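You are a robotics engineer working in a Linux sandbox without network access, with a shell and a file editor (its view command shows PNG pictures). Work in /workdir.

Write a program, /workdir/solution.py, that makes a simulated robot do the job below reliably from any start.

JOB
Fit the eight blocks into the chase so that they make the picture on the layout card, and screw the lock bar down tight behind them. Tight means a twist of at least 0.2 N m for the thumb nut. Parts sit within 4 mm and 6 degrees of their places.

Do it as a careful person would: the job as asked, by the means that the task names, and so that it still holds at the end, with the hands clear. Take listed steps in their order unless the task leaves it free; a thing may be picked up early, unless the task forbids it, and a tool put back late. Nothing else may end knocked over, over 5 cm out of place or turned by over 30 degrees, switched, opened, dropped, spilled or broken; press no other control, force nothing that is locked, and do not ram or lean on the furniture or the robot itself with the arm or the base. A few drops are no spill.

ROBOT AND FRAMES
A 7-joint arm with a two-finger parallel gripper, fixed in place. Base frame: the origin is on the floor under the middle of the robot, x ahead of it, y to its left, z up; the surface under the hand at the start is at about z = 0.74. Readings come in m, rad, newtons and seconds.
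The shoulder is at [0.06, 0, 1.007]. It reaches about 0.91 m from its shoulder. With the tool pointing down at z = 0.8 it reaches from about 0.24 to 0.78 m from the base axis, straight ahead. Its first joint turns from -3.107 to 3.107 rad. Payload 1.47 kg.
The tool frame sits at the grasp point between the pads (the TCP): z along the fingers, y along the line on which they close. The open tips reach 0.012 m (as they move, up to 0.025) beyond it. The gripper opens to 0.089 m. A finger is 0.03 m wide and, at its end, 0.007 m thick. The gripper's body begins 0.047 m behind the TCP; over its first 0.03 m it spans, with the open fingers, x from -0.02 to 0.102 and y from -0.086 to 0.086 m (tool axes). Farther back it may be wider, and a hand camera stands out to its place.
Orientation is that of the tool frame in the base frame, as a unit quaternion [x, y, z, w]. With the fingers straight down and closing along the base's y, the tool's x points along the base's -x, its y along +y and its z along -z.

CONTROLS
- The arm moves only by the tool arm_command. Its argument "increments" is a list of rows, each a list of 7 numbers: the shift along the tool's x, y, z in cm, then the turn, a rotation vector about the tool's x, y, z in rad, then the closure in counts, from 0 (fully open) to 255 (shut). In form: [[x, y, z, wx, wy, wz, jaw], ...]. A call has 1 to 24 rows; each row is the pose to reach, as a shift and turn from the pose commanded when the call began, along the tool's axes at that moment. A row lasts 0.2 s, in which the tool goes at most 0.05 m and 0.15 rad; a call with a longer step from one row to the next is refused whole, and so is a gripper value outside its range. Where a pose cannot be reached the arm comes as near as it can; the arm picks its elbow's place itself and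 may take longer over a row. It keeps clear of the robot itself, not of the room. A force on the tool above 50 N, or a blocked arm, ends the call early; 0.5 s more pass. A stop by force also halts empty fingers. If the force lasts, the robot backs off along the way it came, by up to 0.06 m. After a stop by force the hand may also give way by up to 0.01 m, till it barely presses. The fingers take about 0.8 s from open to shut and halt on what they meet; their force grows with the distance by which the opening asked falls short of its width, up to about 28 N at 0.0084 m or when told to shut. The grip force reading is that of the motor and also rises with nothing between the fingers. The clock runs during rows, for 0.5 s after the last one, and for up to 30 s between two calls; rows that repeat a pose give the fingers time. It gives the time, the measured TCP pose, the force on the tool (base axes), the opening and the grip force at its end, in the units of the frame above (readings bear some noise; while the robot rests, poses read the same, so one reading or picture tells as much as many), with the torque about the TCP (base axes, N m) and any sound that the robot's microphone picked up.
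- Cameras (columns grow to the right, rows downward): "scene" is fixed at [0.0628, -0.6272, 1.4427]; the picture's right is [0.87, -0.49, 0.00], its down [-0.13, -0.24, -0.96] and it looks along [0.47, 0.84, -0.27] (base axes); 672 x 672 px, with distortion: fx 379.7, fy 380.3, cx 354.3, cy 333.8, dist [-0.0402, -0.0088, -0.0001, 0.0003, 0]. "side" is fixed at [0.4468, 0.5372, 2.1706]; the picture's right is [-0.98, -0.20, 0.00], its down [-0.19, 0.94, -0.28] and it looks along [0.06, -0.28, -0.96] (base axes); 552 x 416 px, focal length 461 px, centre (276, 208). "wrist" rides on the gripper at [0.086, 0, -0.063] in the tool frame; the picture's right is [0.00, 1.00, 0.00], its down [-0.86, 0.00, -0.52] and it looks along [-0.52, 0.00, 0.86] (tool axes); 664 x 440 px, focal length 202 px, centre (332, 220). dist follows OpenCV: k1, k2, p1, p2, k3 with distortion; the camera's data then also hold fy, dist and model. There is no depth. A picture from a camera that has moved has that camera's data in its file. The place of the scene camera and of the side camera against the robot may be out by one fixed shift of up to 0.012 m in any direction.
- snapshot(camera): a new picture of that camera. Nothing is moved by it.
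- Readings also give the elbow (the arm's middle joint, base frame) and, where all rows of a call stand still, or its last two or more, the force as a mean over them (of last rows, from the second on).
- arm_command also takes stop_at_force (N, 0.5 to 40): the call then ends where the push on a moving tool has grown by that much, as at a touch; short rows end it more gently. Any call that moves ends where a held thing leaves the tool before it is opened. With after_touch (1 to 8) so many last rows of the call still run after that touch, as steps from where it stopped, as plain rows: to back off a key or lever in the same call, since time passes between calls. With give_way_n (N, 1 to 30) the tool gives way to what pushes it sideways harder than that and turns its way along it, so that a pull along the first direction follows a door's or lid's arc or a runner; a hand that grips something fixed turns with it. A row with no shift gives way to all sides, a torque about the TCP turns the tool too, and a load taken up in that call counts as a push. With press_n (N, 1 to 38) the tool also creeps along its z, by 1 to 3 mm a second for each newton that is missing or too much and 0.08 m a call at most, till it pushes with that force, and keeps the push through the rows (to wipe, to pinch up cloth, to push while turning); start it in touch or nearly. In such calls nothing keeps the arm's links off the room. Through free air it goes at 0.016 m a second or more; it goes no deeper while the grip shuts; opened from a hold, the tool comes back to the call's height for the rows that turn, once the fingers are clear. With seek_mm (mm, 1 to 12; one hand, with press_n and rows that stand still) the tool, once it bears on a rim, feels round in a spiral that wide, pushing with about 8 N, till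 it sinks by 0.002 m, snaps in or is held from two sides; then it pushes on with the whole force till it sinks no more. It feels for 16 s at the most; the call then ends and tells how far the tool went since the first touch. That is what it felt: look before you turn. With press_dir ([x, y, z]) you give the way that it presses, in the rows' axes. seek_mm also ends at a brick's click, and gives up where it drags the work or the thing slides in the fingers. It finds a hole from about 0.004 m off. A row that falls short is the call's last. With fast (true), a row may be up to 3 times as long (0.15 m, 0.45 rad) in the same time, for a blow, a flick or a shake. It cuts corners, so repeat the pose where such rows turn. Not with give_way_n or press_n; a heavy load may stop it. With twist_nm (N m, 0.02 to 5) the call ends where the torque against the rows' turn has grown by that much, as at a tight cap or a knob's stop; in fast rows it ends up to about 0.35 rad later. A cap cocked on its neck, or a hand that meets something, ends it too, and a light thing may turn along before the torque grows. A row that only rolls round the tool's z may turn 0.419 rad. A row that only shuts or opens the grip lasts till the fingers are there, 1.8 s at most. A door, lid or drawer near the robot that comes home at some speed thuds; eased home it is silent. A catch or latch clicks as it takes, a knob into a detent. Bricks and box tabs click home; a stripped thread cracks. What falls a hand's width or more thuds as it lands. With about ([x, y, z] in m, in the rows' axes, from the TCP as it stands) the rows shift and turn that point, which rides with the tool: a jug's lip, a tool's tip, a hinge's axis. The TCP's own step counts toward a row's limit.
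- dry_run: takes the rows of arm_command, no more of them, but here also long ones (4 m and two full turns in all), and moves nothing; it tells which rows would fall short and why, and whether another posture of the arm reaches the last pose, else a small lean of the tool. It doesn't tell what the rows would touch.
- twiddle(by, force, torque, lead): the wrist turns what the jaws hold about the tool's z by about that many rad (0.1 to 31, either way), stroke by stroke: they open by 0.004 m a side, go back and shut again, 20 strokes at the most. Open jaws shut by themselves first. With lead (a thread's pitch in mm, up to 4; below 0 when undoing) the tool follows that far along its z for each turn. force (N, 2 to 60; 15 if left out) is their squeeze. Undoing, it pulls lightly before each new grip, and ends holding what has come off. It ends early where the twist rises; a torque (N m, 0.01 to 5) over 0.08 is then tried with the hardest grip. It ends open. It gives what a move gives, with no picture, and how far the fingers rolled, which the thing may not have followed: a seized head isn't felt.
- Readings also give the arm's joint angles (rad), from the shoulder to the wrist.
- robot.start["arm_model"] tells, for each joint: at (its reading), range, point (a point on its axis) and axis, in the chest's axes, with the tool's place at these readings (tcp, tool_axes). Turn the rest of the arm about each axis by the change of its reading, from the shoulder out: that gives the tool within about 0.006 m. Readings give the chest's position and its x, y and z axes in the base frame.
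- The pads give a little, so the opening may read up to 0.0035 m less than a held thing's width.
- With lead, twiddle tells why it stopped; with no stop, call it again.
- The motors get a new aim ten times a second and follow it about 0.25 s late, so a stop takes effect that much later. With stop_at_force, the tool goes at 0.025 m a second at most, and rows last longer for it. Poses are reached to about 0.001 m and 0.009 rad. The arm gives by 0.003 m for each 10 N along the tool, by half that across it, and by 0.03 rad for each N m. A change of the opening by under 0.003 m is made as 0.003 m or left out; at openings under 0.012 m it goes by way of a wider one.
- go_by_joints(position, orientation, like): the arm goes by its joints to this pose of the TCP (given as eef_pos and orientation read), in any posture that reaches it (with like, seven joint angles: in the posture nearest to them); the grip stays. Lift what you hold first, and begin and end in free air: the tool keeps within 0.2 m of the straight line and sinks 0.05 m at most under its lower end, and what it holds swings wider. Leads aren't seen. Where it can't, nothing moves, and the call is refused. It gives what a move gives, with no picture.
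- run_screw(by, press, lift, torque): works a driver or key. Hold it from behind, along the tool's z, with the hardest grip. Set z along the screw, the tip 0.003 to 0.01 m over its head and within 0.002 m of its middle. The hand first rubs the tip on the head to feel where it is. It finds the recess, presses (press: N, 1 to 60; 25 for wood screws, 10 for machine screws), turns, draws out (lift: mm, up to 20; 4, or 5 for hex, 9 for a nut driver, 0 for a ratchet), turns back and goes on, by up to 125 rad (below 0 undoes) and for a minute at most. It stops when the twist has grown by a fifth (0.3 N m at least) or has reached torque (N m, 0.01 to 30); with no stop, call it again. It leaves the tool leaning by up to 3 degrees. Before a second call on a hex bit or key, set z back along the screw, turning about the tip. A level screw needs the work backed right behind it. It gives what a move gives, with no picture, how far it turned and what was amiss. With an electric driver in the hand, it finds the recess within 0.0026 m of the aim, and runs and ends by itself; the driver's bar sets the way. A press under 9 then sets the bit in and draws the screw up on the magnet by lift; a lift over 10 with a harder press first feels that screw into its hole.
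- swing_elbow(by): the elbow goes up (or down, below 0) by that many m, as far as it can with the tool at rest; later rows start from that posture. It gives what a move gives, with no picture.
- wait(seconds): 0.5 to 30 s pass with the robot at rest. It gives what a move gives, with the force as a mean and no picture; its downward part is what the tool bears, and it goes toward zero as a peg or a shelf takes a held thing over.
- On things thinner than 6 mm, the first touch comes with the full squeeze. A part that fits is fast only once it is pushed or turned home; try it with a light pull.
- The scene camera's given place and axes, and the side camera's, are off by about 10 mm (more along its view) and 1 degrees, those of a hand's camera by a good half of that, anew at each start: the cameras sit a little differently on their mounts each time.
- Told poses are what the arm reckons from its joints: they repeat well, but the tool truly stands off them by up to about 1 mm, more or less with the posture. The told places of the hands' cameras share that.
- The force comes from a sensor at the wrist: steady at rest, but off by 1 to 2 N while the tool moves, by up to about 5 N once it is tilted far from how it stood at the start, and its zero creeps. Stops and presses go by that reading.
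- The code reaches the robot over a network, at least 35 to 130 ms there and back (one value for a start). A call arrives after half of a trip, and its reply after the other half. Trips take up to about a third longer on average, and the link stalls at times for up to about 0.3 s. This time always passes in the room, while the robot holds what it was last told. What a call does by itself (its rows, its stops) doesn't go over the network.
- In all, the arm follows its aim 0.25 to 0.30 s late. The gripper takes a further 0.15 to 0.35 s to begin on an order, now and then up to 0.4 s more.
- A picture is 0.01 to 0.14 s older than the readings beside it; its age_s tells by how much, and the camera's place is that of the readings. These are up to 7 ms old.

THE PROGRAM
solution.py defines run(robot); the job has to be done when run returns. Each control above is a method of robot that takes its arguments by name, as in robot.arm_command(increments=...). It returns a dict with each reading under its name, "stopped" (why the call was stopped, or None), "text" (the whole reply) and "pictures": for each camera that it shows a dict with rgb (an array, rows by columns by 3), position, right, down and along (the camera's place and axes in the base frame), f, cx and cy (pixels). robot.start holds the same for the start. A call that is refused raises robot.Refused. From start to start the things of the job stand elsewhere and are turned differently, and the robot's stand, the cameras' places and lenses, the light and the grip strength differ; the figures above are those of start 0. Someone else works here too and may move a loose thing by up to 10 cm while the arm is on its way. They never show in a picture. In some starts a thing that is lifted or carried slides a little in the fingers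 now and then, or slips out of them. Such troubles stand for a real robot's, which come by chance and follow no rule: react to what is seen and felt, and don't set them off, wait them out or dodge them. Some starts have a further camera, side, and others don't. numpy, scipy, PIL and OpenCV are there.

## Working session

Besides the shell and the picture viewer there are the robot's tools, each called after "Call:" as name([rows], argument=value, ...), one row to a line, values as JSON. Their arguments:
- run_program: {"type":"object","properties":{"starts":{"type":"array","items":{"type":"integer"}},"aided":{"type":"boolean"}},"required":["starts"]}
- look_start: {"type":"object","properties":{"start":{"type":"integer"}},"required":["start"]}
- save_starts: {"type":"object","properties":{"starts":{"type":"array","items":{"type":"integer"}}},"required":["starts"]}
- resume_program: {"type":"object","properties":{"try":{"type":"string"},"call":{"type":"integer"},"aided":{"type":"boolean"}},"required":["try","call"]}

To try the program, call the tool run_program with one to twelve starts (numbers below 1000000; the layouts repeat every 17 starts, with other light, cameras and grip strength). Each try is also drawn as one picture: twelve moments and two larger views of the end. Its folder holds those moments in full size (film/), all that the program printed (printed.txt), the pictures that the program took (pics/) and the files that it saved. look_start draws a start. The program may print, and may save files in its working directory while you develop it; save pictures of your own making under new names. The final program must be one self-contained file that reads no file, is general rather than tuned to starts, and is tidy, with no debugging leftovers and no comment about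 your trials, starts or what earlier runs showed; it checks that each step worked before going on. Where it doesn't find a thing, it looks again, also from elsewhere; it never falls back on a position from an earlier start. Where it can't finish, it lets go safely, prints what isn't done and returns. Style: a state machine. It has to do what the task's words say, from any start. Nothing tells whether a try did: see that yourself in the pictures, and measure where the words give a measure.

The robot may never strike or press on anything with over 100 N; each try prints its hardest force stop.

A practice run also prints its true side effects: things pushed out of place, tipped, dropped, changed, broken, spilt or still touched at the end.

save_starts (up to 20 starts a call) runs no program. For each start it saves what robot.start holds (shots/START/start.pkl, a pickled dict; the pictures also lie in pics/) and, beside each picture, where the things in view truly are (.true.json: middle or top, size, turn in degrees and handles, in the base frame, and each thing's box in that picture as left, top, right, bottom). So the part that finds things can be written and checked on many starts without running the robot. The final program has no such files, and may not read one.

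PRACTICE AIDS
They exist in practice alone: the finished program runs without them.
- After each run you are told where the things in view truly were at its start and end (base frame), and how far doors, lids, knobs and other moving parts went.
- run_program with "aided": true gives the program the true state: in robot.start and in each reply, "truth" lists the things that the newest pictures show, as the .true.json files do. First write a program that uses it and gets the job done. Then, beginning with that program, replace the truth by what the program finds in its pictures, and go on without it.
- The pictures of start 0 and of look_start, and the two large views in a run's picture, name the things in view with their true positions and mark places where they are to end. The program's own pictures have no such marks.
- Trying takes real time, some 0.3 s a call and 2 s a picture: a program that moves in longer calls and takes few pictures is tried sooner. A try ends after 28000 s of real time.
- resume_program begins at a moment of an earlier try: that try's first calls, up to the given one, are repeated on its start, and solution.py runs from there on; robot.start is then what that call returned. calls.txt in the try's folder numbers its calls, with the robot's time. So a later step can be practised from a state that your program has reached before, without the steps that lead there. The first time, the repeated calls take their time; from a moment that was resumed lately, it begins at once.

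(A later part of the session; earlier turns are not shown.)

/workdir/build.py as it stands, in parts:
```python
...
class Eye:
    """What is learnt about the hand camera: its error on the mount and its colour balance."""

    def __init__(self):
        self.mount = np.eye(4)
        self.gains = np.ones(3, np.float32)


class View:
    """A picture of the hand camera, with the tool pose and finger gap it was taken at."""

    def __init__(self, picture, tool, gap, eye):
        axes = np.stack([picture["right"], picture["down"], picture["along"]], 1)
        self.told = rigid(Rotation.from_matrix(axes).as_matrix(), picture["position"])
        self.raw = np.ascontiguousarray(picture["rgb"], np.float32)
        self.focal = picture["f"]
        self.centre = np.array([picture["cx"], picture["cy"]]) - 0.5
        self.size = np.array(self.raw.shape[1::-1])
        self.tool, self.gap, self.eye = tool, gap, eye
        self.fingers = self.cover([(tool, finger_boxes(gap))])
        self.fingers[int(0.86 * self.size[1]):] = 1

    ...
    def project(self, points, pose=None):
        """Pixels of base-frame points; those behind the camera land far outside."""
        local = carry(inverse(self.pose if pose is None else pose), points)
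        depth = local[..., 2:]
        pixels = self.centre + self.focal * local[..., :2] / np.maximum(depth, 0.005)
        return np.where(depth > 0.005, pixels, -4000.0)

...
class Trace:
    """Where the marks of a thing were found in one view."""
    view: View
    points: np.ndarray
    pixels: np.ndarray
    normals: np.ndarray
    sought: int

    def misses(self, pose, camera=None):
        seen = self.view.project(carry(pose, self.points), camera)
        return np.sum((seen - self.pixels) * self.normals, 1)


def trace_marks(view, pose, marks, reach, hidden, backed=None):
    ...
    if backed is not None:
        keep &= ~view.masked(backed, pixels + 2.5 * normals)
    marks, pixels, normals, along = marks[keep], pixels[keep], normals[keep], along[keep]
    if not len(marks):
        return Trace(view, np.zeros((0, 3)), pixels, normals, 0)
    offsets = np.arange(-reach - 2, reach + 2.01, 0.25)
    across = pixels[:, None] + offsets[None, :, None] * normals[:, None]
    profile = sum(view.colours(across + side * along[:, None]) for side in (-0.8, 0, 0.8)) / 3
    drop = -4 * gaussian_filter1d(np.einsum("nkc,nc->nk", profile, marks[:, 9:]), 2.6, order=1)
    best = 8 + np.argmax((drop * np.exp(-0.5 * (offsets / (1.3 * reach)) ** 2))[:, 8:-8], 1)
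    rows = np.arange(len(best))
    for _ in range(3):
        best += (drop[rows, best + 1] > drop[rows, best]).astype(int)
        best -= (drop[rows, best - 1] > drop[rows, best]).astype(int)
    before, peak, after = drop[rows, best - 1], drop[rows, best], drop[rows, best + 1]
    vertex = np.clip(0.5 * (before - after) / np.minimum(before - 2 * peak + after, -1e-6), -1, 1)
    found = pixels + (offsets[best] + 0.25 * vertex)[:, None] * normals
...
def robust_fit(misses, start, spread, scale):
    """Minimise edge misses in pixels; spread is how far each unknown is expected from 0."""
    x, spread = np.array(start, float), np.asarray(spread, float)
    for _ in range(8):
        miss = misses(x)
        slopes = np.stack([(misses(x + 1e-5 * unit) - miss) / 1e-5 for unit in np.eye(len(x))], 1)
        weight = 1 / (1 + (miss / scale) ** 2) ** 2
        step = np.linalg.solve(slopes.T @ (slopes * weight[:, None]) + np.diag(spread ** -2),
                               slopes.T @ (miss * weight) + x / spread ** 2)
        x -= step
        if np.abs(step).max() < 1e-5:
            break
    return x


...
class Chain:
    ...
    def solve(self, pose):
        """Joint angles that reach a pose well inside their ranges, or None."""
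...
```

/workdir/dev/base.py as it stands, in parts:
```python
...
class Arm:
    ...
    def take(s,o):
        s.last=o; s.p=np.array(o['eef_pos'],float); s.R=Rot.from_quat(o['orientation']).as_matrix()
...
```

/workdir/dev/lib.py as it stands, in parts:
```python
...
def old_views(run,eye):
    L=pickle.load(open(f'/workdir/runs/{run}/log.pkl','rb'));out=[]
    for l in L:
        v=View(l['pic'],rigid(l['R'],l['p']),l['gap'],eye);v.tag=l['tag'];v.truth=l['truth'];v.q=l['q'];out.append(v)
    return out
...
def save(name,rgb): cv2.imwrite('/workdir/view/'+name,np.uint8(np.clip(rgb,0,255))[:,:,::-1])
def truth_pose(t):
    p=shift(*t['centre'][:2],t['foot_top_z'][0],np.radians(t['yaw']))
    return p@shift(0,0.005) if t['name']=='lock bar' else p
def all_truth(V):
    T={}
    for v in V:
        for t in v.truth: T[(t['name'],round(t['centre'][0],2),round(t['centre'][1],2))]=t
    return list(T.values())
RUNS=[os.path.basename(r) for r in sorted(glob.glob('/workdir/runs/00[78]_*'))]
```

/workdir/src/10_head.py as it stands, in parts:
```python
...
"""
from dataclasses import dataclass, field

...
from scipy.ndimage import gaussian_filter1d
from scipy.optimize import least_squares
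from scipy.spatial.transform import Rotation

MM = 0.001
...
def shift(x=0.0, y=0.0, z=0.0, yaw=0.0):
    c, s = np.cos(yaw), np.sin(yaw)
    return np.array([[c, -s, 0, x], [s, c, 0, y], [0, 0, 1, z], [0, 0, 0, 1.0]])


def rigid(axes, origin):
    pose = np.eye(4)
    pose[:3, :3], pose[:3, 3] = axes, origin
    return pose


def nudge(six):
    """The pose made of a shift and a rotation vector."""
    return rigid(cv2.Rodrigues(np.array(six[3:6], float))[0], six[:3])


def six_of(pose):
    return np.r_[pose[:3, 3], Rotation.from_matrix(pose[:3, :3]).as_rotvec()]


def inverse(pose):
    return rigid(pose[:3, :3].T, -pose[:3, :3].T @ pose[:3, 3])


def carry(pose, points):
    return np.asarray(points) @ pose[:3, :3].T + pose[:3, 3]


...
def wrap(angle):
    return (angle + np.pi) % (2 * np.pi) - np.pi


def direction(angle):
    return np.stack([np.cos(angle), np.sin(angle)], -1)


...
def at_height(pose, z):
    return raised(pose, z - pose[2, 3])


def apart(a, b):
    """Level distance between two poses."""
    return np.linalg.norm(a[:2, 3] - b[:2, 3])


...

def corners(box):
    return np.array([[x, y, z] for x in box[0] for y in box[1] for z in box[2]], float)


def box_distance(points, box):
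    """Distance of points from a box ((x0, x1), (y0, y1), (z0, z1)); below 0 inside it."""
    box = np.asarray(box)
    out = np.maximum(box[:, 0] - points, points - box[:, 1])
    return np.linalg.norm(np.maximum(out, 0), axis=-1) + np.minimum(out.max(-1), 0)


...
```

```bash
cd /workdir; cat > src/20_things.py <<'E'


# --------------------------------------------------------------------------- the things

TABLE = 0.74
CELL = 26 * MM
UNDERSIZE = 0.2 * MM
BLOCK_TOP = 21.9 * MM
RELIEF_TOP = 23.3 * MM
BAR_TOP = 12 * MM
NUT_TOP = 23 * MM
PLATE = 10 * MM
WALL_TOP = 10 * MM
INNER = 65.6 * MM
STUD_TOP = 24 * MM
STUDS = np.array([[-44, 153.2], [44, 153.2]]) * MM

PLATE_BOXES = mm_boxes(((-99.5, 99.5), (-15.8, 173), (-10, 0)))
WALL_BOXES = mm_boxes(((-79.6, -65.6), (-14, 165), (0, 10)), ((65.6, 79.6), (-14, 165), (0, 10)),
                      ((-79.6, 79.6), (-14, 0), (0, 10)))
STUD_BOXES = mm_boxes(*[((x - 3, x + 3), (y - 3, y + 3), (0, 24)) for x, y in STUDS / MM])
BOLT_BOXES = mm_boxes(*[((x - 5, x + 5), (y - 5, y + 5), (0, 3))
                        for x in (-89, 89) for y in (-5, 162)])
CHASE_BOXES = np.vstack([PLATE_BOXES, WALL_BOXES, STUD_BOXES, BOLT_BOXES])

# The card's frame lies at the middle of its lower edge; its face leans back from there.
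CARD_FACE = nudge([0, 0, 0, np.radians(62), 0, 0])
CARD_BOXES = mm_boxes(((-210, 210), (0, 300), (-20, 0)), ((-210, 210), (70, 250), (-45, 0)),
                      ((-210, 210), (85, 180), (-100, 0)), ((-210, 210), (85, 115), (-170, 0)))

# The forme as the layout card draws it, with the lock bar at the top.
LAYOUT = ("HHHQQ",
          "HZZQQ",
          "ZZBBB",
          "LLLBC",
          "SSTCC")

# Its picture, in millimetres and degrees.
# Flower: ink, middle, radii of heart, petal root and petal tip, half width, petal directions.
FLOWERS = (("purple", (-17.1, 86.1), 7.1, 9.7, 42.8, 8.7,
            (14.5, 56.2, 103.4, 147.4, 188.7, 236.0, 278.7, 322.7)),
           ("pink", (46, 112), 3.5, 4.6, 16.9, 5.1, (26.6, 103.4, 174.6, 242.9, 317.5)),
           ("blue", (-45, 18), 3.0, 4.2, 15.9, 3.8, (2.0, 58.4, 121.2, 179.6, 241.0, 299.7)))
DOTS = (("blue", (20, 123), 3.5), ("orange", (-57, 45), 3.5), ("pink", (55, 32), 4.5))
LEAVES = (((-35.2, 33.6), (-6.4, 32.6), 5.6), ((-20.3, 7.3), (3.1, 14.8), 4.4),
          ((12.2, 8.4), (56.7, 14.1), 8.2), ((24.7, 42.1), (45.5, 22.5), 5.4),
          ((39.1, 61.8), (60.3, 73.8), 4.7))
STEMS = (((12.8, 2.2), (-0.9, 27.4), (-7.1, 45.2)),
         ((2.8, 25.0), (20.3, 40.0), (35.9, 61.8), (45.3, 95.2)))
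PETAL = ((0, 0.06), (0.25, 0.57), (0.5, 0.96), (0.68, 0.98), (0.82, 0.81), (0.93, 0.52), (1, 0.07))
LEAF = ((0, 0.12), (0.15, 0.68), (0.32, 0.93), (0.5, 1), (0.68, 0.96), (0.85, 0.67), (1, 0.13))

# Colours as they look once the camera is balanced on the table top.
PAINTS = {"table": (70, 120, 120), "cream": (183, 187, 155), "wood": (80, 72, 48),
          "purple": (93, 71, 153), "pink": (185, 90, 130), "blue": (58, 108, 170),
          "green": (60, 124, 76), "orange": (185, 145, 55), "red": (153, 73, 64),
          "steel": (150, 170, 175), "dark": (52, 60, 62), "paper": (185, 205, 193),
          "brass": (115, 100, 41), "gleam": (215, 215, 115)}


def blade(root, tip, half_width, profile):
    """The anticlockwise outline of a petal, leaf or piece of stem."""
    axis = np.subtract(tip, root)
    along, width = np.array(profile).T[:, :, None]
    aside = width * half_width * np.array([-axis[1], axis[0]]) / np.linalg.norm(axis)
    return np.vstack([root + along * axis - aside, (root + along * axis + aside)[::-1]])


def disc(middle, radius, count=12):
    return middle + radius * direction(np.arange(count) * 2 * np.pi / count)


def make_picture():
    """The picture as (ink, outline in the chase frame) pairs."""
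    shapes = [(ink, disc(middle, radius)) for ink, middle, radius in DOTS]
    for ink, middle, heart, root, tip, half_width, angles in FLOWERS:
        shapes.append(("orange", disc(middle, heart)))
        shapes += [(ink, blade(middle + root * way, middle + tip * way, half_width, PETAL))
                   for way in direction(np.radians(angles))]
    shapes += [("green", blade(*leaf, LEAF)) for leaf in LEAVES]
    shapes += [("green", blade(start, end, 1.6, ((0, 1), (1, 1))))
               for stem in STEMS for start, end in zip(stem, stem[1:])]
    return [(ink, outline * MM) for ink, outline in shapes]


PICTURE = make_picture()


def ink_at(points, margin=0.0):
    """The paint that the picture has at, or within a margin of, points of the chase frame."""
    paints = np.full(len(points), "cream", object)
    for ink, outline in PICTURE:
        contour = np.float32(outline / MM)
        paints[[cv2.pointPolygonTest(contour, point, True) > -margin / MM
                for point in (points[:, :2] / MM).tolist()]] = ink
    return paints


# --------------------------------------------------------------------------- how things look
# A mark is a point on an edge of a thing. Its colour channel drops where the edge is crossed
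# outward. An upright wall shows its foot when it faces the camera and its top when it does not;
# a height of NaN leaves the mark out in that case. A rim borders on what lies behind the thing.
# A pattern lists, for a thing seen from above, (weight, points, paints expected there).

MARK = np.dtype([("point", float, 3), ("foot", float), ("along", float, 3),
                 ("outward", float, 3), ("channel", float, 3), ("rim", bool)])
WARMTH = np.array([1.0, 0.0, -1.0])
YELLOWNESS = np.array([0.3, 0.8, -1.1])
REDNESS = np.array([1.0, -0.8, 0.0])
UNTEAL = np.array([1.0, -0.5, -0.5])
DARKNESS = -np.ones(3) / 3
SURROUND = ("table", "wood", "dark", "steel")


def line_marks(start, end, top, foot, channel, rim=True, spacing=2 * MM):
    """Marks on a level edge that has the thing on its left."""
    way = np.subtract(end, start)
    length = np.linalg.norm(way)
    marks = np.zeros(int(round(length / spacing)), MARK)
    share = (np.arange(len(marks))[:, None] + 0.5) / max(len(marks), 1)
    marks["point"][:, :2], marks["point"][:, 2] = start + share * way, top
    marks["along"], marks["outward"] = np.r_[way, 0] / length, np.r_[way[1], -way[0], 0] / length
    marks["foot"], marks["channel"], marks["rim"] = foot, channel, rim
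    return marks


def loop_marks(outline, *rest, **options):
    return np.concatenate([line_marks(start, end, *rest, **options)
                           for start, end in zip(outline, np.roll(outline, -1, 0))])


def lattice(x, y, spacing):
    """Points that fill a rectangle."""
    x, y = (np.linspace(*span, max(1, int(round((span[1] - span[0]) / spacing)) + 1))
            for span in (x, y))
    return np.stack(np.meshgrid(x, y), -1).reshape(-1, 2)


def chase_marks():
    edges = [((-60, -0.2), (60, -0.2), np.nan, 0, DARKNESS, -1),
             ((-60, -13.7), (60, -13.7), WALL_TOP, np.nan, UNTEAL, 1),
             ((-35, 173), (35, 173), 0, np.nan, UNTEAL, -1)]
    for side in (-1, 1):
        edges += [((side * 99.4, -10), (side * 99.4, 168), 0, np.nan, UNTEAL, side),
                  ((side * 79.4, 15), (side * 79.4, 145), WALL_TOP, 0, DARKNESS, side),
                  ((side * 65.8, 8), (side * 65.8, 160), np.nan, 0, DARKNESS, -side)]
    return np.concatenate([line_marks(*np.array([a, b])[::way] * MM, *rest, spacing=4 * MM)
                           for a, b, *rest, way in edges])


def card_marks():
    """The lower part of the card's outline, in the frame of its face."""
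    outline = np.array([[-0.21, 0.05], [-0.21, 0], [0.21, 0], [0.21, 0.05]])
    return np.concatenate([line_marks(start, end, 0, 0, np.array([1.0, -0.3, -0.3]),
                                      spacing=np.linalg.norm(end - start) / 20)
                           for start, end in zip(outline, outline[1:])])


def strips(*rectangles, spacing):
    return np.vstack([lattice(x, y, spacing) for x, y in rectangles]) * MM


CHASE_MARKS = chase_marks()
CARD_MARKS = card_marks()
CHASE_PATTERN = [
    (2, strips(((-73, -73), (0, 155)), ((73, 73), (0, 155)), ((-60, 60), (-7, -7)), spacing=10),
     ("dark",)),
    (1, strips(((-52, 52), (15, 135)), ((-90, -90), (10, 150)), ((90, 90), (10, 150)),
               spacing=25), ("steel", "paper")),
    (1, strips(((-52, 52), (166, 166)), spacing=10), ("steel", "paper")),
    (2, strips(((-110, -110), (-10, 170)), ((110, 110), (-10, 170)), ((-90, 90), (-27, -27)),
               ((-90, 90), (184, 184)), spacing=15), ("table",))]
CARD_PATTERN = [
    (2, strips(((-200, 200), (8, 8)), spacing=12), ("paper", "steel", "cream")),
    (1, strips(((-200, 200), (-10, -10)), spacing=12), ("table",)),
    (1, strips(((-250, -226), (4, 4)), ((226, 250), (4, 4)), spacing=6), ("table",))]


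@dataclass(eq=False)
class Part:
    """A loose part. Its own frame has the origin under it and the chase's axes when home."""
    name: str
    kind: str
    home: np.ndarray
    boxes: np.ndarray
    marks: np.ndarray
    pattern: list
    face: float
    pose: np.ndarray = None
    fitted: bool = False
    tries: int = 0


def footprint_distance(points, boxes):
    return box_distance(points[:, :2], boxes[:, :2]).min(1)


def surround(boxes):
    """Points a little way outside a thing's footprint."""
    span = np.stack([boxes[:, :2, 0].min(0) - 4 * MM, boxes[:, :2, 1].max(0) + 4 * MM], 1)
    points = lattice(*span, 4.5 * MM)
    return points[np.abs(footprint_distance(points, boxes) - 4.5 * MM) < 2.3 * MM]


def make_block(letter, name):
    cells = {(column, 4 - row) for row, line in enumerate(LAYOUT)
             for column, mark in enumerate(line) if mark == letter}
    middle = (np.min(list(cells), 0) + np.max(list(cells), 0)) / 2
    home = shift((middle[0] - 2) * CELL, (middle[1] + 0.5) * CELL)
    boxes, rim = [], []
    for cell in sorted(cells):
        centre = (cell - middle) * CELL
        box = np.vstack([centre[:, None] + CELL * np.array([-0.5, 0.5]), [0, BLOCK_TOP]])
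        for axis, sign in ((0, -1), (0, 1), (1, -1), (1, 1)):
            normal = np.eye(2, dtype=int)[axis] * sign
            if tuple(cell + normal) not in cells:
                box[axis, (sign + 1) // 2] -= sign * UNDERSIZE
                side = centre + normal * (CELL / 2 - UNDERSIZE)
                half = np.array([-normal[1], normal[0]]) * (CELL / 2 - MM)
                rim.append(line_marks(side - half, side + half, BLOCK_TOP, 0, WARMTH))
        boxes.append(box)
    boxes, rim = np.array(boxes), np.concatenate(rim)
    rim["point"][ink_at(carry(home, rim["point"]), 2 * MM) != "cream", 2] = np.nan
    inked = []
    for ink, outline in PICTURE:
        channel = np.subtract(PAINTS[ink], PAINTS["cream"])
        inked.append(loop_marks(outline - home[:2, 3], RELIEF_TOP, BLOCK_TOP,
                                channel / np.linalg.norm(channel), rim=False))
    inked = np.concatenate(inked)
    for offset in disc(np.zeros(2), 1.8 * MM, 4):
        inked = inked[footprint_distance(inked["point"][:, :2] + offset, boxes) <= 0]
    face = np.vstack([lattice(*box[:2] + [2.5 * MM, -2.5 * MM], 4 * MM) for box in boxes])
    paints = ink_at(face + home[:2, 3])
    pattern = [(np.sqrt(np.mean(paints == paint)), face[paints == paint], (paint,))
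               for paint in sorted(set(paints))] + [(0.7, surround(boxes), SURROUND)]
    return Part(name, "block", home, boxes, np.concatenate([rim, inked]), pattern, BLOCK_TOP)


def make_bar():
    boxes = mm_boxes(((-64, 64), (-22, 12), (0, 12)), ((-15, 15), (-6, 6), (12, 34)))
    outline = np.array([[-64, -22], [64, -22], [64, 12], [-64, 12]]) * MM
    holes = STUDS * [1, 0]
    marks = [loop_marks(outline, BAR_TOP, 0, REDNESS, spacing=3 * MM)]
    marks += [loop_marks(disc(hole, 3.5 * MM, 16)[::-1], BAR_TOP, BAR_TOP, REDNESS, rim=False)
              for hole in holes]
    pattern = [(2, strips(((-60, 60), (-18, 8)), spacing=8), ("red",)),
               (1, surround(boxes), SURROUND)]
    return Part("lock bar", "bar", shift(0, STUDS[0, 1]), boxes, np.concatenate(marks), pattern,
                BAR_TOP)


def make_nut(name, stud):
    boxes = mm_boxes(((-13, 13), (-5.5, 5.5), (13, 23)), ((-5.5, 5.5), (-13, 13), (13, 23)),
                     ((-10, 10), (-10, 10), (13, 23)), ((-7, 7), (-7, 7), (0, 13)))
    middle = np.zeros(2)
    marks = [loop_marks(disc(middle, 12.2 * MM, 40), NUT_TOP, np.nan, YELLOWNESS, rim=False),
             loop_marks(disc(middle, 3 * MM, 16)[::-1], NUT_TOP, NUT_TOP, YELLOWNESS, rim=False,
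                        spacing=MM)]
    pattern = [(2, np.vstack([disc(middle, 6.5 * MM), disc(middle, 9.5 * MM)]),
                ("brass", "gleam", "orange", "cream", "wood")),
               (1, disc(middle, 17 * MM, 20), ("table", "dark", "steel", "green", "red"))]
    return Part(name, "nut", shift(*stud, BAR_TOP), boxes, np.concatenate(marks), pattern, NUT_TOP)


def make_parts():
    """All the parts, in the order in which they go in."""
    names = (("S", "short block"), ("T", "small square block"), ("C", "corner block"),
             ("L", "long block"), ("B", "branch block"), ("Z", "zigzag block"),
             ("Q", "large square block"), ("H", "hook block"))
    return ([make_block(*entry) for entry in names]
            + [make_bar(), make_nut("left thumb nut", STUDS[0]),
               make_nut("right thumb nut", STUDS[1])])


# --------------------------------------------------------------------------- the gripper

FULL_GAP = 0.0888
PALM_BOXES = mm_boxes(((-38, 38), (-60, 60), (-180, -47)), ((-20, 20), (-87, 87), (-110, -47)),
                      ((-52, 52), (-52, 52), (-320, -150)))
CAMERA_BOXES = mm_boxes(((40, 108), (-24, 24), (-110, -47)), ((30, 95), (-14, 14), (-190, -100)))


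def tip_reach(gap):
    """How far the finger tips stand beyond the TCP: the fingers swing on parallel links."""
    return np.sqrt(0.055 ** 2 - (gap / 2 - 0.009) ** 2) - 0.0299


def finger_boxes(gap):
    tip = tip_reach(gap)
    return np.array([[[-0.015, 0.015], sorted([side * gap / 2, side * (gap / 2 + thick)]),
                      [tip - start, tip - end]] for side in (-1, 1)
                     for thick, start, end in ((0.007, 0.018, 0.0), (0.013, 0.045, 0.017),
                                               (0.036, 0.08, 0.04))])
E
python3 - <<'E'
s=open('src/10_head.py').read()
a=s.index("def box_distance")
s=s[:a]+'''def box_distance(points, boxes):
    """Distance of each point from each box ((x0, x1), (y0, y1), ...); below 0 inside it."""
    out = np.maximum(boxes[..., 0] - points[:, None], points[:, None] - boxes[..., 1])
    return np.linalg.norm(np.maximum(out, 0), axis=-1) + np.minimum(out.max(-1), 0)


def mm_boxes(*boxes):
    return np.array(boxes, float) * MM
'''
s=s.replace("from scipy.optimize import least_squares\n","").replace("dataclass, field","dataclass")
open('src/10_head.py','w').write(s)
E
cat > src/30_view.py <<'E'


# --------------------------------------------------------------------------- pictures
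# A body is a (pose, boxes) pair.

class Eye:
    """What is learnt about the hand camera: its error on the mount and its colour balance."""

    def __init__(self):
        self.mount = np.eye(4)
        self.gains = np.ones(3, np.float32)

    def balance(self, view):
        colours = view.raw[::4, ::4].reshape(-1, 3)
        teal = colours[colours[:, 1:].min(1) > 1.2 * colours[:, 0] + 5]
        if len(teal) > 1000:
            self.gains = np.float32(PAINTS["table"] / np.median(teal, 0))


class View:
    """A picture of the hand camera, with the tool pose and finger gap it was taken at."""

    def __init__(self, picture, tool, gap, eye):
        axes = np.stack([picture["right"], picture["down"], picture["along"]], 1)
        self.told = rigid(Rotation.from_matrix(axes).as_matrix(), picture["position"])
        self.raw = np.ascontiguousarray(picture["rgb"], np.float32)
        self.focal = picture["f"]
        self.centre = np.array([picture["cx"], picture["cy"]]) - 0.5
        self.size = np.array(self.raw.shape[1::-1])
        self.tool, self.eye = tool, eye
        self.gripper = (tool, np.vstack([finger_boxes(gap), PALM_BOXES[:1]]))

    @property
    def pose(self):
        return self.told @ self.eye.mount

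    def project(self, points, pose=None):
        """Pixels of base-frame points; those behind the camera land far outside."""
        local = carry(inverse(self.pose if pose is None else pose), points)
        depth = local[..., 2:]
        pixels = self.centre + self.focal * local[..., :2] / np.maximum(depth, 0.005)
        return np.where(depth > 0.005, pixels, -4000.0)

    def shows(self, pixels):
        return np.all((pixels > 3) & (pixels < self.size - 4), -1)

    def colours(self, pixels):
        grid = np.float32(pixels)
        return self.eye.gains * cv2.remap(self.raw, grid[..., 0], grid[..., 1], cv2.INTER_LINEAR,
                                          borderMode=cv2.BORDER_REPLICATE)

    def hits(self, points, bodies):
        """The share of the way to each point at which the line of sight first meets a body."""
        first = np.full(len(points), np.inf)
        for pose, boxes in bodies:
            start = carry(inverse(pose), self.pose[:3, 3])
            pace = 1 / (carry(inverse(pose), points) - start + 1e-12)[:, None]
            low, high = (boxes[..., 0] - start) * pace, (boxes[..., 1] - start) * pace
            enter, leave = np.minimum(low, high).max(-1), np.maximum(low, high).min(-1)
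            first = np.minimum(first, np.where((enter < leave) & (leave > 0), enter, np.inf).min(1))
        return first

    def open_pixels(self, bodies):
        """Mask of the pixels that neither the gripper nor one of the bodies fills."""
        mask = np.ones(self.raw.shape[:2], np.uint8)
        for pose, boxes in [self.gripper] + bodies:
            for box in boxes:
                pixels = self.project(carry(pose, box_edges(box, 0.02)))
                pixels = pixels[np.abs(pixels).max(1) < 3000]
                if len(pixels):
                    cv2.fillConvexPoly(mask, cv2.convexHull(np.int32(pixels)), 0)
        return cv2.erode(mask, np.ones((5, 5), np.uint8), borderValue=0)


# --------------------------------------------------------------------------- fitting edges

@dataclass
class Trace:
    """Where the marks of a thing were found in one view."""
    view: View
    points: np.ndarray
    pixels: np.ndarray
    normals: np.ndarray
    rim: np.ndarray
    sought: np.ndarray

    def misses(self, pose, camera=None):
        seen = self.view.project(carry(pose, self.points), camera)
        return np.sum((seen - self.pixels) * self.normals, 1)

    def agreement(self, pose):
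        """The share of the marks that lie on their edges; inner marks and rim count alike."""
        good = np.abs(self.misses(pose)) < 0.8
        shares = [np.sum(good & (self.rim == rim)) / np.sum(self.sought == rim)
                  for rim in (False, True) if np.sum(self.sought == rim) >= 8]
        return np.mean(shares) if shares else 0.0


def visible_marks(view, pose, marks, own, covers, backs):
    """The marks that a view shows, with their pixels and their outward normals in the picture."""
    camera = view.pose
    marks = marks.copy()
    sight = carry(inverse(pose), camera[:3, 3]) - np.nan_to_num(marks["point"])
    facing = np.sum(sight * marks["outward"], 1) > 0
    marks["point"][facing, 2] = marks["foot"][facing]
    marks = marks[np.isfinite(marks["point"][:, 2])]
    points = carry(pose, marks["point"])
    pixels = view.project(points)
    along, outward = (view.project(carry(pose, marks["point"] + 1e-4 * marks[way])) - pixels
                      for way in ("along", "outward"))
    normals = along[:, ::-1] * [-1, 1] / (np.linalg.norm(along, axis=1, keepdims=True) + 1e-12)
    normals *= np.sign(np.sum(normals * outward, 1, keepdims=True))
    depth = (points - camera[:3, 3]) @ camera[:3, 2:3]
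    aside = 2.5 * depth / view.focal * (normals @ camera[:3, :2].T)
    front = [view.gripper] + covers + backs
    itself = [(pose, own)] if len(own) else []
    keep = (view.shows(pixels) & (view.hits(points - aside, front) > 0.99)
            & (view.hits(points + aside, front) > 0.99)
            & np.where(marks["rim"], np.isinf(view.hits(points + aside, itself + backs)),
                       view.hits(points, itself) > 0.97))
    return marks[keep], pixels[keep], normals[keep]


def trace_marks(view, pose, marks, reach, own=(), covers=(), backs=()):
    """Look across each mark for its edge, up to so many pixels away.

    Bodies in covers may hide marks; those in backs also spoil a rim that is seen against them.
    """
    marks, pixels, normals = visible_marks(view, pose, marks, own, list(covers), list(backs))
    if not len(marks):
        return Trace(view, marks["point"], pixels, normals, marks["rim"], marks["rim"])
    offsets = np.arange(-reach - 2, reach + 2.01, 0.25)
    across = pixels[:, None] + offsets[None, :, None] * normals[:, None]
    along = normals[:, None, ::-1] * [-1, 1]
    profile = sum(view.colours(across + side * along) for side in (-0.8, 0, 0.8)) / 3
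    drop = -4 * gaussian_filter1d(np.einsum("nkc,nc->nk", profile, marks["channel"]), 2.6, order=1)
    best = 8 + np.argmax((drop * np.exp(-0.5 * (offsets / reach) ** 2))[:, 8:-8], 1)
    rows = np.arange(len(best))
    for _ in range(4):
        best += (drop[rows, best + 1] > drop[rows, best]).astype(int)
        best -= (drop[rows, best - 1] > drop[rows, best]).astype(int)
    before, peak, after = drop[rows, best - 1], drop[rows, best], drop[rows, best + 1]
    vertex = np.clip(0.5 * (before - after) / np.minimum(before - 2 * peak + after, -1e-6), -1, 1)
    found = pixels + (offsets[best] + 0.25 * vertex)[:, None] * normals
    clear = peak > 3.0
    return Trace(view, marks["point"][clear], found[clear], normals[clear], marks["rim"][clear],
                 marks["rim"])


def robust_fit(misses, start, spread, scale):
    """Minimise edge misses in pixels; spread is how far each unknown is expected from 0."""
    x, spread = np.array(start, float), np.asarray(spread, float)
    for _ in range(8):
        miss = misses(x)
        slopes = np.stack([(misses(x + 1e-5 * unit) - miss) / 1e-5 for unit in np.eye(len(x))], 1)
        weight = 1 / (1 + (miss / scale) ** 2) ** 1.5
        step = np.linalg.solve(slopes.T @ (slopes * weight[:, None]) + np.diag(spread ** -2),
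                               slopes.T @ (miss * weight) + x / spread ** 2)
        x -= step
        if np.abs(step).max() < 2e-5:
            break
    return x


@dataclass
class Fit:
    pose: np.ndarray
    agreement: float
    trace: Trace


def fit_marks(view, posed, spread, marks, reaches, **bodies):
    """Fit the pose posed(x) of a thing to a view."""
    x = np.zeros(len(spread))
    for reach in reaches:
        trace = trace_marks(view, posed(x), marks, reach, **bodies)
        if len(trace.points) < 10:
            return Fit(posed(x), 0.0, trace)
        x = robust_fit(lambda y: trace.misses(posed(y)), x, spread, 0.5 * reach)
    return Fit(posed(x), trace.agreement(posed(x)), trace)


def fit_level(view, pose, marks, reaches, **bodies):
    """Fit a thing that keeps its height and stays level."""
    return fit_marks(view, lambda x: pose @ shift(x[0], x[1], 0, x[2]), (0.01, 0.01, 0.2),
                     marks, reaches, **bodies)


def calibrate(traces, chase, eye):
    """Solve for the camera's error on its mount and the chase's pose from several views."""
    def posed(x):
        return chase @ shift(*x[6:10])

    def misses(x):
        mount = nudge(x[:6])
        return np.concatenate([trace.misses(shift(*slack) @ posed(x), trace.view.told @ mount)
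                               for trace, slack in zip(traces, x[10:].reshape(-1, 3))])

    spread = [0.01] * 3 + [0.01] * 3 + [0.02, 0.02, 0.0002, 0.1] + [0.0001] * 3 * len(traces)
    x = np.r_[six_of(eye.mount), np.zeros(len(spread) - 6)]
    for scale in (8, 2, 0.6):
        x = robust_fit(misses, x, spread, scale)
    eye.mount = nudge(x[:6])
    return posed(x), np.median(np.abs(misses(x)))


# --------------------------------------------------------------------------- finding things

def paint_shares(colours):
    """For each colour, how likely it is each of the paints."""
    def features(rgb):
        total = rgb.sum(-1, keepdims=True) + 30
        return np.concatenate([(rgb + 10) / total / 0.024, np.log(total) / 0.3], -1)

    known = features(np.float32(list(PAINTS.values())))
    odds = features(colours) @ known.T - 0.5 * np.sum(known ** 2, 1)
    odds = np.exp(odds - odds.max(-1, keepdims=True))
    return odds / odds.sum(-1, keepdims=True)


class Plan:
    """A level plane seen from straight above, pieced together from views, as shares of paints."""
    STEP = 2 * MM

    def __init__(self, views, middle, half, z, bodies=()):
        count = int(half / self.STEP)
        self.origin, self.z = np.asarray(middle) - count * self.STEP, z
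        x, y = np.meshgrid(*[np.arange(2 * count + 1) * self.STEP] * 2, indexing="ij")
        self.points = np.stack([x + self.origin[0], y + self.origin[1], 0 * x + z], -1)
        colours, best = np.zeros(self.points.shape, np.float32), np.zeros(x.shape)
        for view in views:
            pixels = np.float32(view.project(self.points))
            sight = view.pose[:3, 3] - self.points
            sharpness = sight[..., 2] / np.linalg.norm(sight, axis=-1) ** 3
            sharpness *= cv2.remap(view.open_pixels(list(bodies)), pixels[..., 0], pixels[..., 1],
                                   cv2.INTER_NEAREST)
            better = sharpness > best
            colours[better], best[better] = view.colours(pixels)[better], sharpness[better]
        self.seen = best > 0
        self.shares = paint_shares(colours) * self.seen[..., None]
        self.table = self.table_top()
        self.shares *= cv2.dilate(self.table, np.ones((9, 9), np.uint8))[..., None]

    def layer(self, paints):
        return self.shares[..., [list(PAINTS).index(paint) for paint in paints]].sum(-1)

    def table_top(self):
        """Mask of the table top, with the things that stand on it."""
        bare = cv2.erode(np.uint8(self.layer(["table"]) > 0.6), np.ones((5, 5), np.uint8))
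        mask = np.zeros_like(bare)
        if bare.any():
            cv2.fillConvexPoly(mask, cv2.convexHull(cv2.findNonZero(bare)), 1)
        return mask

    def blank(self, pose, boxes):
        """Take a known thing out, so that no other is found in its place."""
        near = np.linalg.norm(self.points[..., :2] - pose[:2, 3], axis=-1) < 0.09
        near[near] = footprint_distance(carry(inverse(pose), self.points[near]), boxes) < MM
        self.shares[near] = 0

    def scores(self, layers, pattern, cells, yaw):
        total, (width, height) = 0, self.seen.shape
        for layer, (weight, points, _) in zip(layers, pattern):
            offsets = np.rint(points @ shift(yaw=yaw)[:2, :2].T / self.STEP).astype(int)
            index = (cells @ [height, 1])[:, None] + offsets @ [height, 1]
            total = total + weight * layer.take(index, mode="clip").mean(1)
        return total / sum(entry[0] for entry in pattern)

    def matches(self, pattern, count, stride=2, turns=36):
        """The best (score, level pose) pairs for a pattern."""
        layers = [self.layer(paints) for _, _, paints in pattern]
        main = layers[int(np.argmax([weight * ("table" not in paints)
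                                     for weight, _, paints in pattern]))]
        size = int(np.linalg.norm(pattern[0][1], axis=1).min() / self.STEP) * 2 + 15
        likely = cv2.blur(main, (size, size)) > 0.06
        cells = np.argwhere(likely[::stride, ::stride]) * stride
        if not len(cells):
            return []
        yaws = np.arange(turns) * 2 * np.pi / turns
        scores = np.array([self.scores(layers, pattern, cells, yaw) for yaw in yaws])
        found = []
        for _ in range(count):
            turn, cell = np.unravel_index(np.argmax(scores), scores.shape)
            scores[np.ix_(np.abs(wrap(yaws - yaws[turn])) < 0.6,
                          np.abs(cells - cells[cell]).max(1) < 4 * stride)] = 0
            near = cells[cell] + lattice((-stride, stride), (-stride, stride), 1).astype(int)
            tried = yaws[turn] + np.linspace(-1, 1, 7) * 2 * np.pi / turns
            close = np.array([self.scores(layers, pattern, near, yaw) for yaw in tried])
            turn, cell = np.unravel_index(np.argmax(close), close.shape)
            found.append((close.max(), shift(*self.origin + near[cell] * self.STEP, self.z,
                                             tried[turn])))
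        return sorted(found, key=lambda match: -match[0])
E
python3 - <<'E'
s=open('/workdir/src/10_head.py').read()
a=s.index("def corners");b=s.index("def box_distance")
s=s[:a]+'''def box_edges(box, spacing):
    """Points along the twelve edges of a box."""
    points = []
    for axis in range(3):
        spans = list(box)
        spans[axis] = np.linspace(*box[axis], int((box[axis, 1] - box[axis, 0]) / spacing) + 2)
        points.append(np.stack(np.meshgrid(*spans), -1).reshape(-1, 3))
    return np.vstack(points)


'''+s[b:]
open('/workdir/src/10_head.py','w').write(s)
E
cat > dev/t1.py <<'E'
from lib import *
t0=time.time();parts=make_parts();print('parts',time.time()-t0)
ims=[]
for r in RUNS:
    eye=Eye();V=old_views(r,eye);T=all_truth(V);S=V[1:6];eye.balance(V[3])
    t0=time.time()
    pl=Plan(S,(0.35,0.15),0.7,0.755);t1=time.time()
    m=pl.matches(CHASE_PATTERN,3,4,60);t2=time.time()
    chase=at_height(m[0][1],0.75)
    tr=[]
    for v in S:
        f=fit_marks(v,lambda x:chase@nudge(x),[.01,.01,.01,.01,.01,.1],CHASE_MARKS,(7,4,2,1.5))
        if f.agreement>0.5 and len(f.trace.points)>100: tr.append(f.trace)
    chase,res=calibrate(tr,chase,eye);t3=time.time()
    pl=Plan(S,(0.35,0.15),0.7,0.74)
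    c=pl.matches(CARD_PATTERN,3,4,120);t4=time.time()
    v=min(S,key=lambda v:apart(v.pose,c[0][1]))
    f=fit_marks(v,lambda x:c[0][1]@shift(x[0],x[1],0,x[2])@CARD_FACE,[.02,.02,.1],CARD_MARKS,(8,4,2));card=f.pose@inverse(CARD_FACE)
    tc=[t for t in T if t['name']=='layout card']
    print(r[-2:],'chase',np.round([a[0] for a in m],2),len(tr),round(res,2),six_of(eye.mount)*1000,'card',np.round([a[0] for a in c],2),round(f.agreement,2),(six_of(inverse(truth_pose(tc[0])@shift(0,-.0965))@card)*1000)[[0,1,5]] if tc else '',(six_of(inverse(chase)@card)*1000)[[0,1,5]].round(),np.round(np.diff([t0,t1,t2,t3,t4]),1))
    pickle.dump((eye.mount,eye.gains,chase,card),open(f'cal_{r[-2:]}.pkl','wb'))
    pl=Plan(S,(0.35,0.15),0.7,0.762,[(card@CARD_FACE,CARD_BOXES)])
    ims.append((pl.shares@np.float32(list(PAINTS.values())))[::-1,::-1][100:550])
save('a.png',grid(ims[:6],2))
E
cd dev; python3 t1.py
```

```text
parts 0.15323877334594727
17 chase [0.93 0.75 0.74] 4 0.17 [ 0.971 -7.349  0.451 -6.805  3.118 -0.299] card [1.   0.97 0.94] 0.83 [ 2.64   1.139 11.275] [ 54. 206. -90.] [0.4 0.1 0.1 0.6]
19 chase [0.95 0.78 0.75] 3 0.27 [-0.918 -3.468 -0.4    0.557  9.685  1.726] card [1.   0.98 0.96] 1.0 [-1.879 -2.486 -5.195] [ 58. 246.  88.] [0.3 0.1 0.1 0.5]
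22 chase [0.93 0.77 0.75] 4 0.19 [-2.98  -2.605 10.951 -3.459  4.745  0.981] card [1.   0.97 0.94] 0.62 [-2.476  1.648 -1.72 ] [-28. 297.  77.] [0.4 0.1 0.1 0.5]
20 chase [0.91 0.77 0.73] 3 0.14 [ 5.29  -3.136 -7.733 -1.855 10.582 -3.275] card [1.   0.95 0.95] 1.0 [  2.226  -3.826 -14.547] [ 82. 291.  32.] [0.3 0.1 0.1 0.5]
23 chase [0.84 0.72 0.71] 4 0.17 [-0.998  8.019 -3.528 -3.773  5.619  1.081] card [1.   0.95 0.92] 0.88 [ 2.185 -0.302  8.481] [-65. 199. -77.] [0.3 0.1 0.1 0.5]
24 chase [0.87 0.72 0.72] 3 0.16 [-1.719  6.16  -0.598 -2.972 -1.795  1.617] card [1.   0.95 0.91] 1.0 [ -8.532 -10.327  11.694] [  40.  314. -300.] [0.3 0.1 0.1 0.5]
25 chase [0.91 0.73 0.72] 4 0.19 [ 5.685 -3.559  2.24   1.145 -1.37  -4.647] card [1.   0.97 0.96] 0.82  [-74. 314. -61.] [0.3 0.1 0.1 0.5]
26 chase [0.92 0.77 0.75] 4 0.14 [-0.661 -4.03  -4.451 -3.025 -1.958  1.327] card [1.   0.98 0.94] 0.87 [-7.34   1.971 -8.976] [124. 254. -12.] [0.4 0.1 0.1 0.5]
28 chase [0.95 0.84 0.75] 3 0.24 [ 1.296  1.064 16.594 -3.475 -5.005 -1.229] card [1.   0.96 0.94] 0.88 [ 2.963 -0.119 10.089] [-113.  234.  -15.] [0.3 0.1 0.1 0.6]
29 chase [0.89 0.78 0.7 ] 4 0.19 [-0.675  1.801  5.854 -3.735 -5.185 -0.538] card [1.   0.97 0.97] 1.0 [-1.713 -2.231 -3.766] [ -60.  327. -138.] [0.4 0.1 0.1 0.5]
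30 chase [0.9  0.71 0.71] 3 0.23 [-2.561  1.479  4.845  3.676  0.881  0.823] card [1.   0.97 0.97] 0.67  [ 64. 306.  52.] [0.3 0.1 0.1 0.5]
31 chase [0.93 0.76 0.76] 4 0.18 [ 2.163  3.941 -1.667  0.908 12.931 -0.759] card [1.   0.96 0.93] 0.8 [ 1.709 -1.119 -7.635] [-92. 311. 219.] [0.3 0.1 0.1 0.5]
32 chase [0.92 0.75 0.73] 3 0.26 [ 1.166 -2.986 -8.553 -0.129 -0.339 -0.694] card [1.   0.98 0.95] 0.98 [ 3.865 -1.644 -5.791] [ 27. 241. 202.] [0.4 0.1 0.1 0.6]
```

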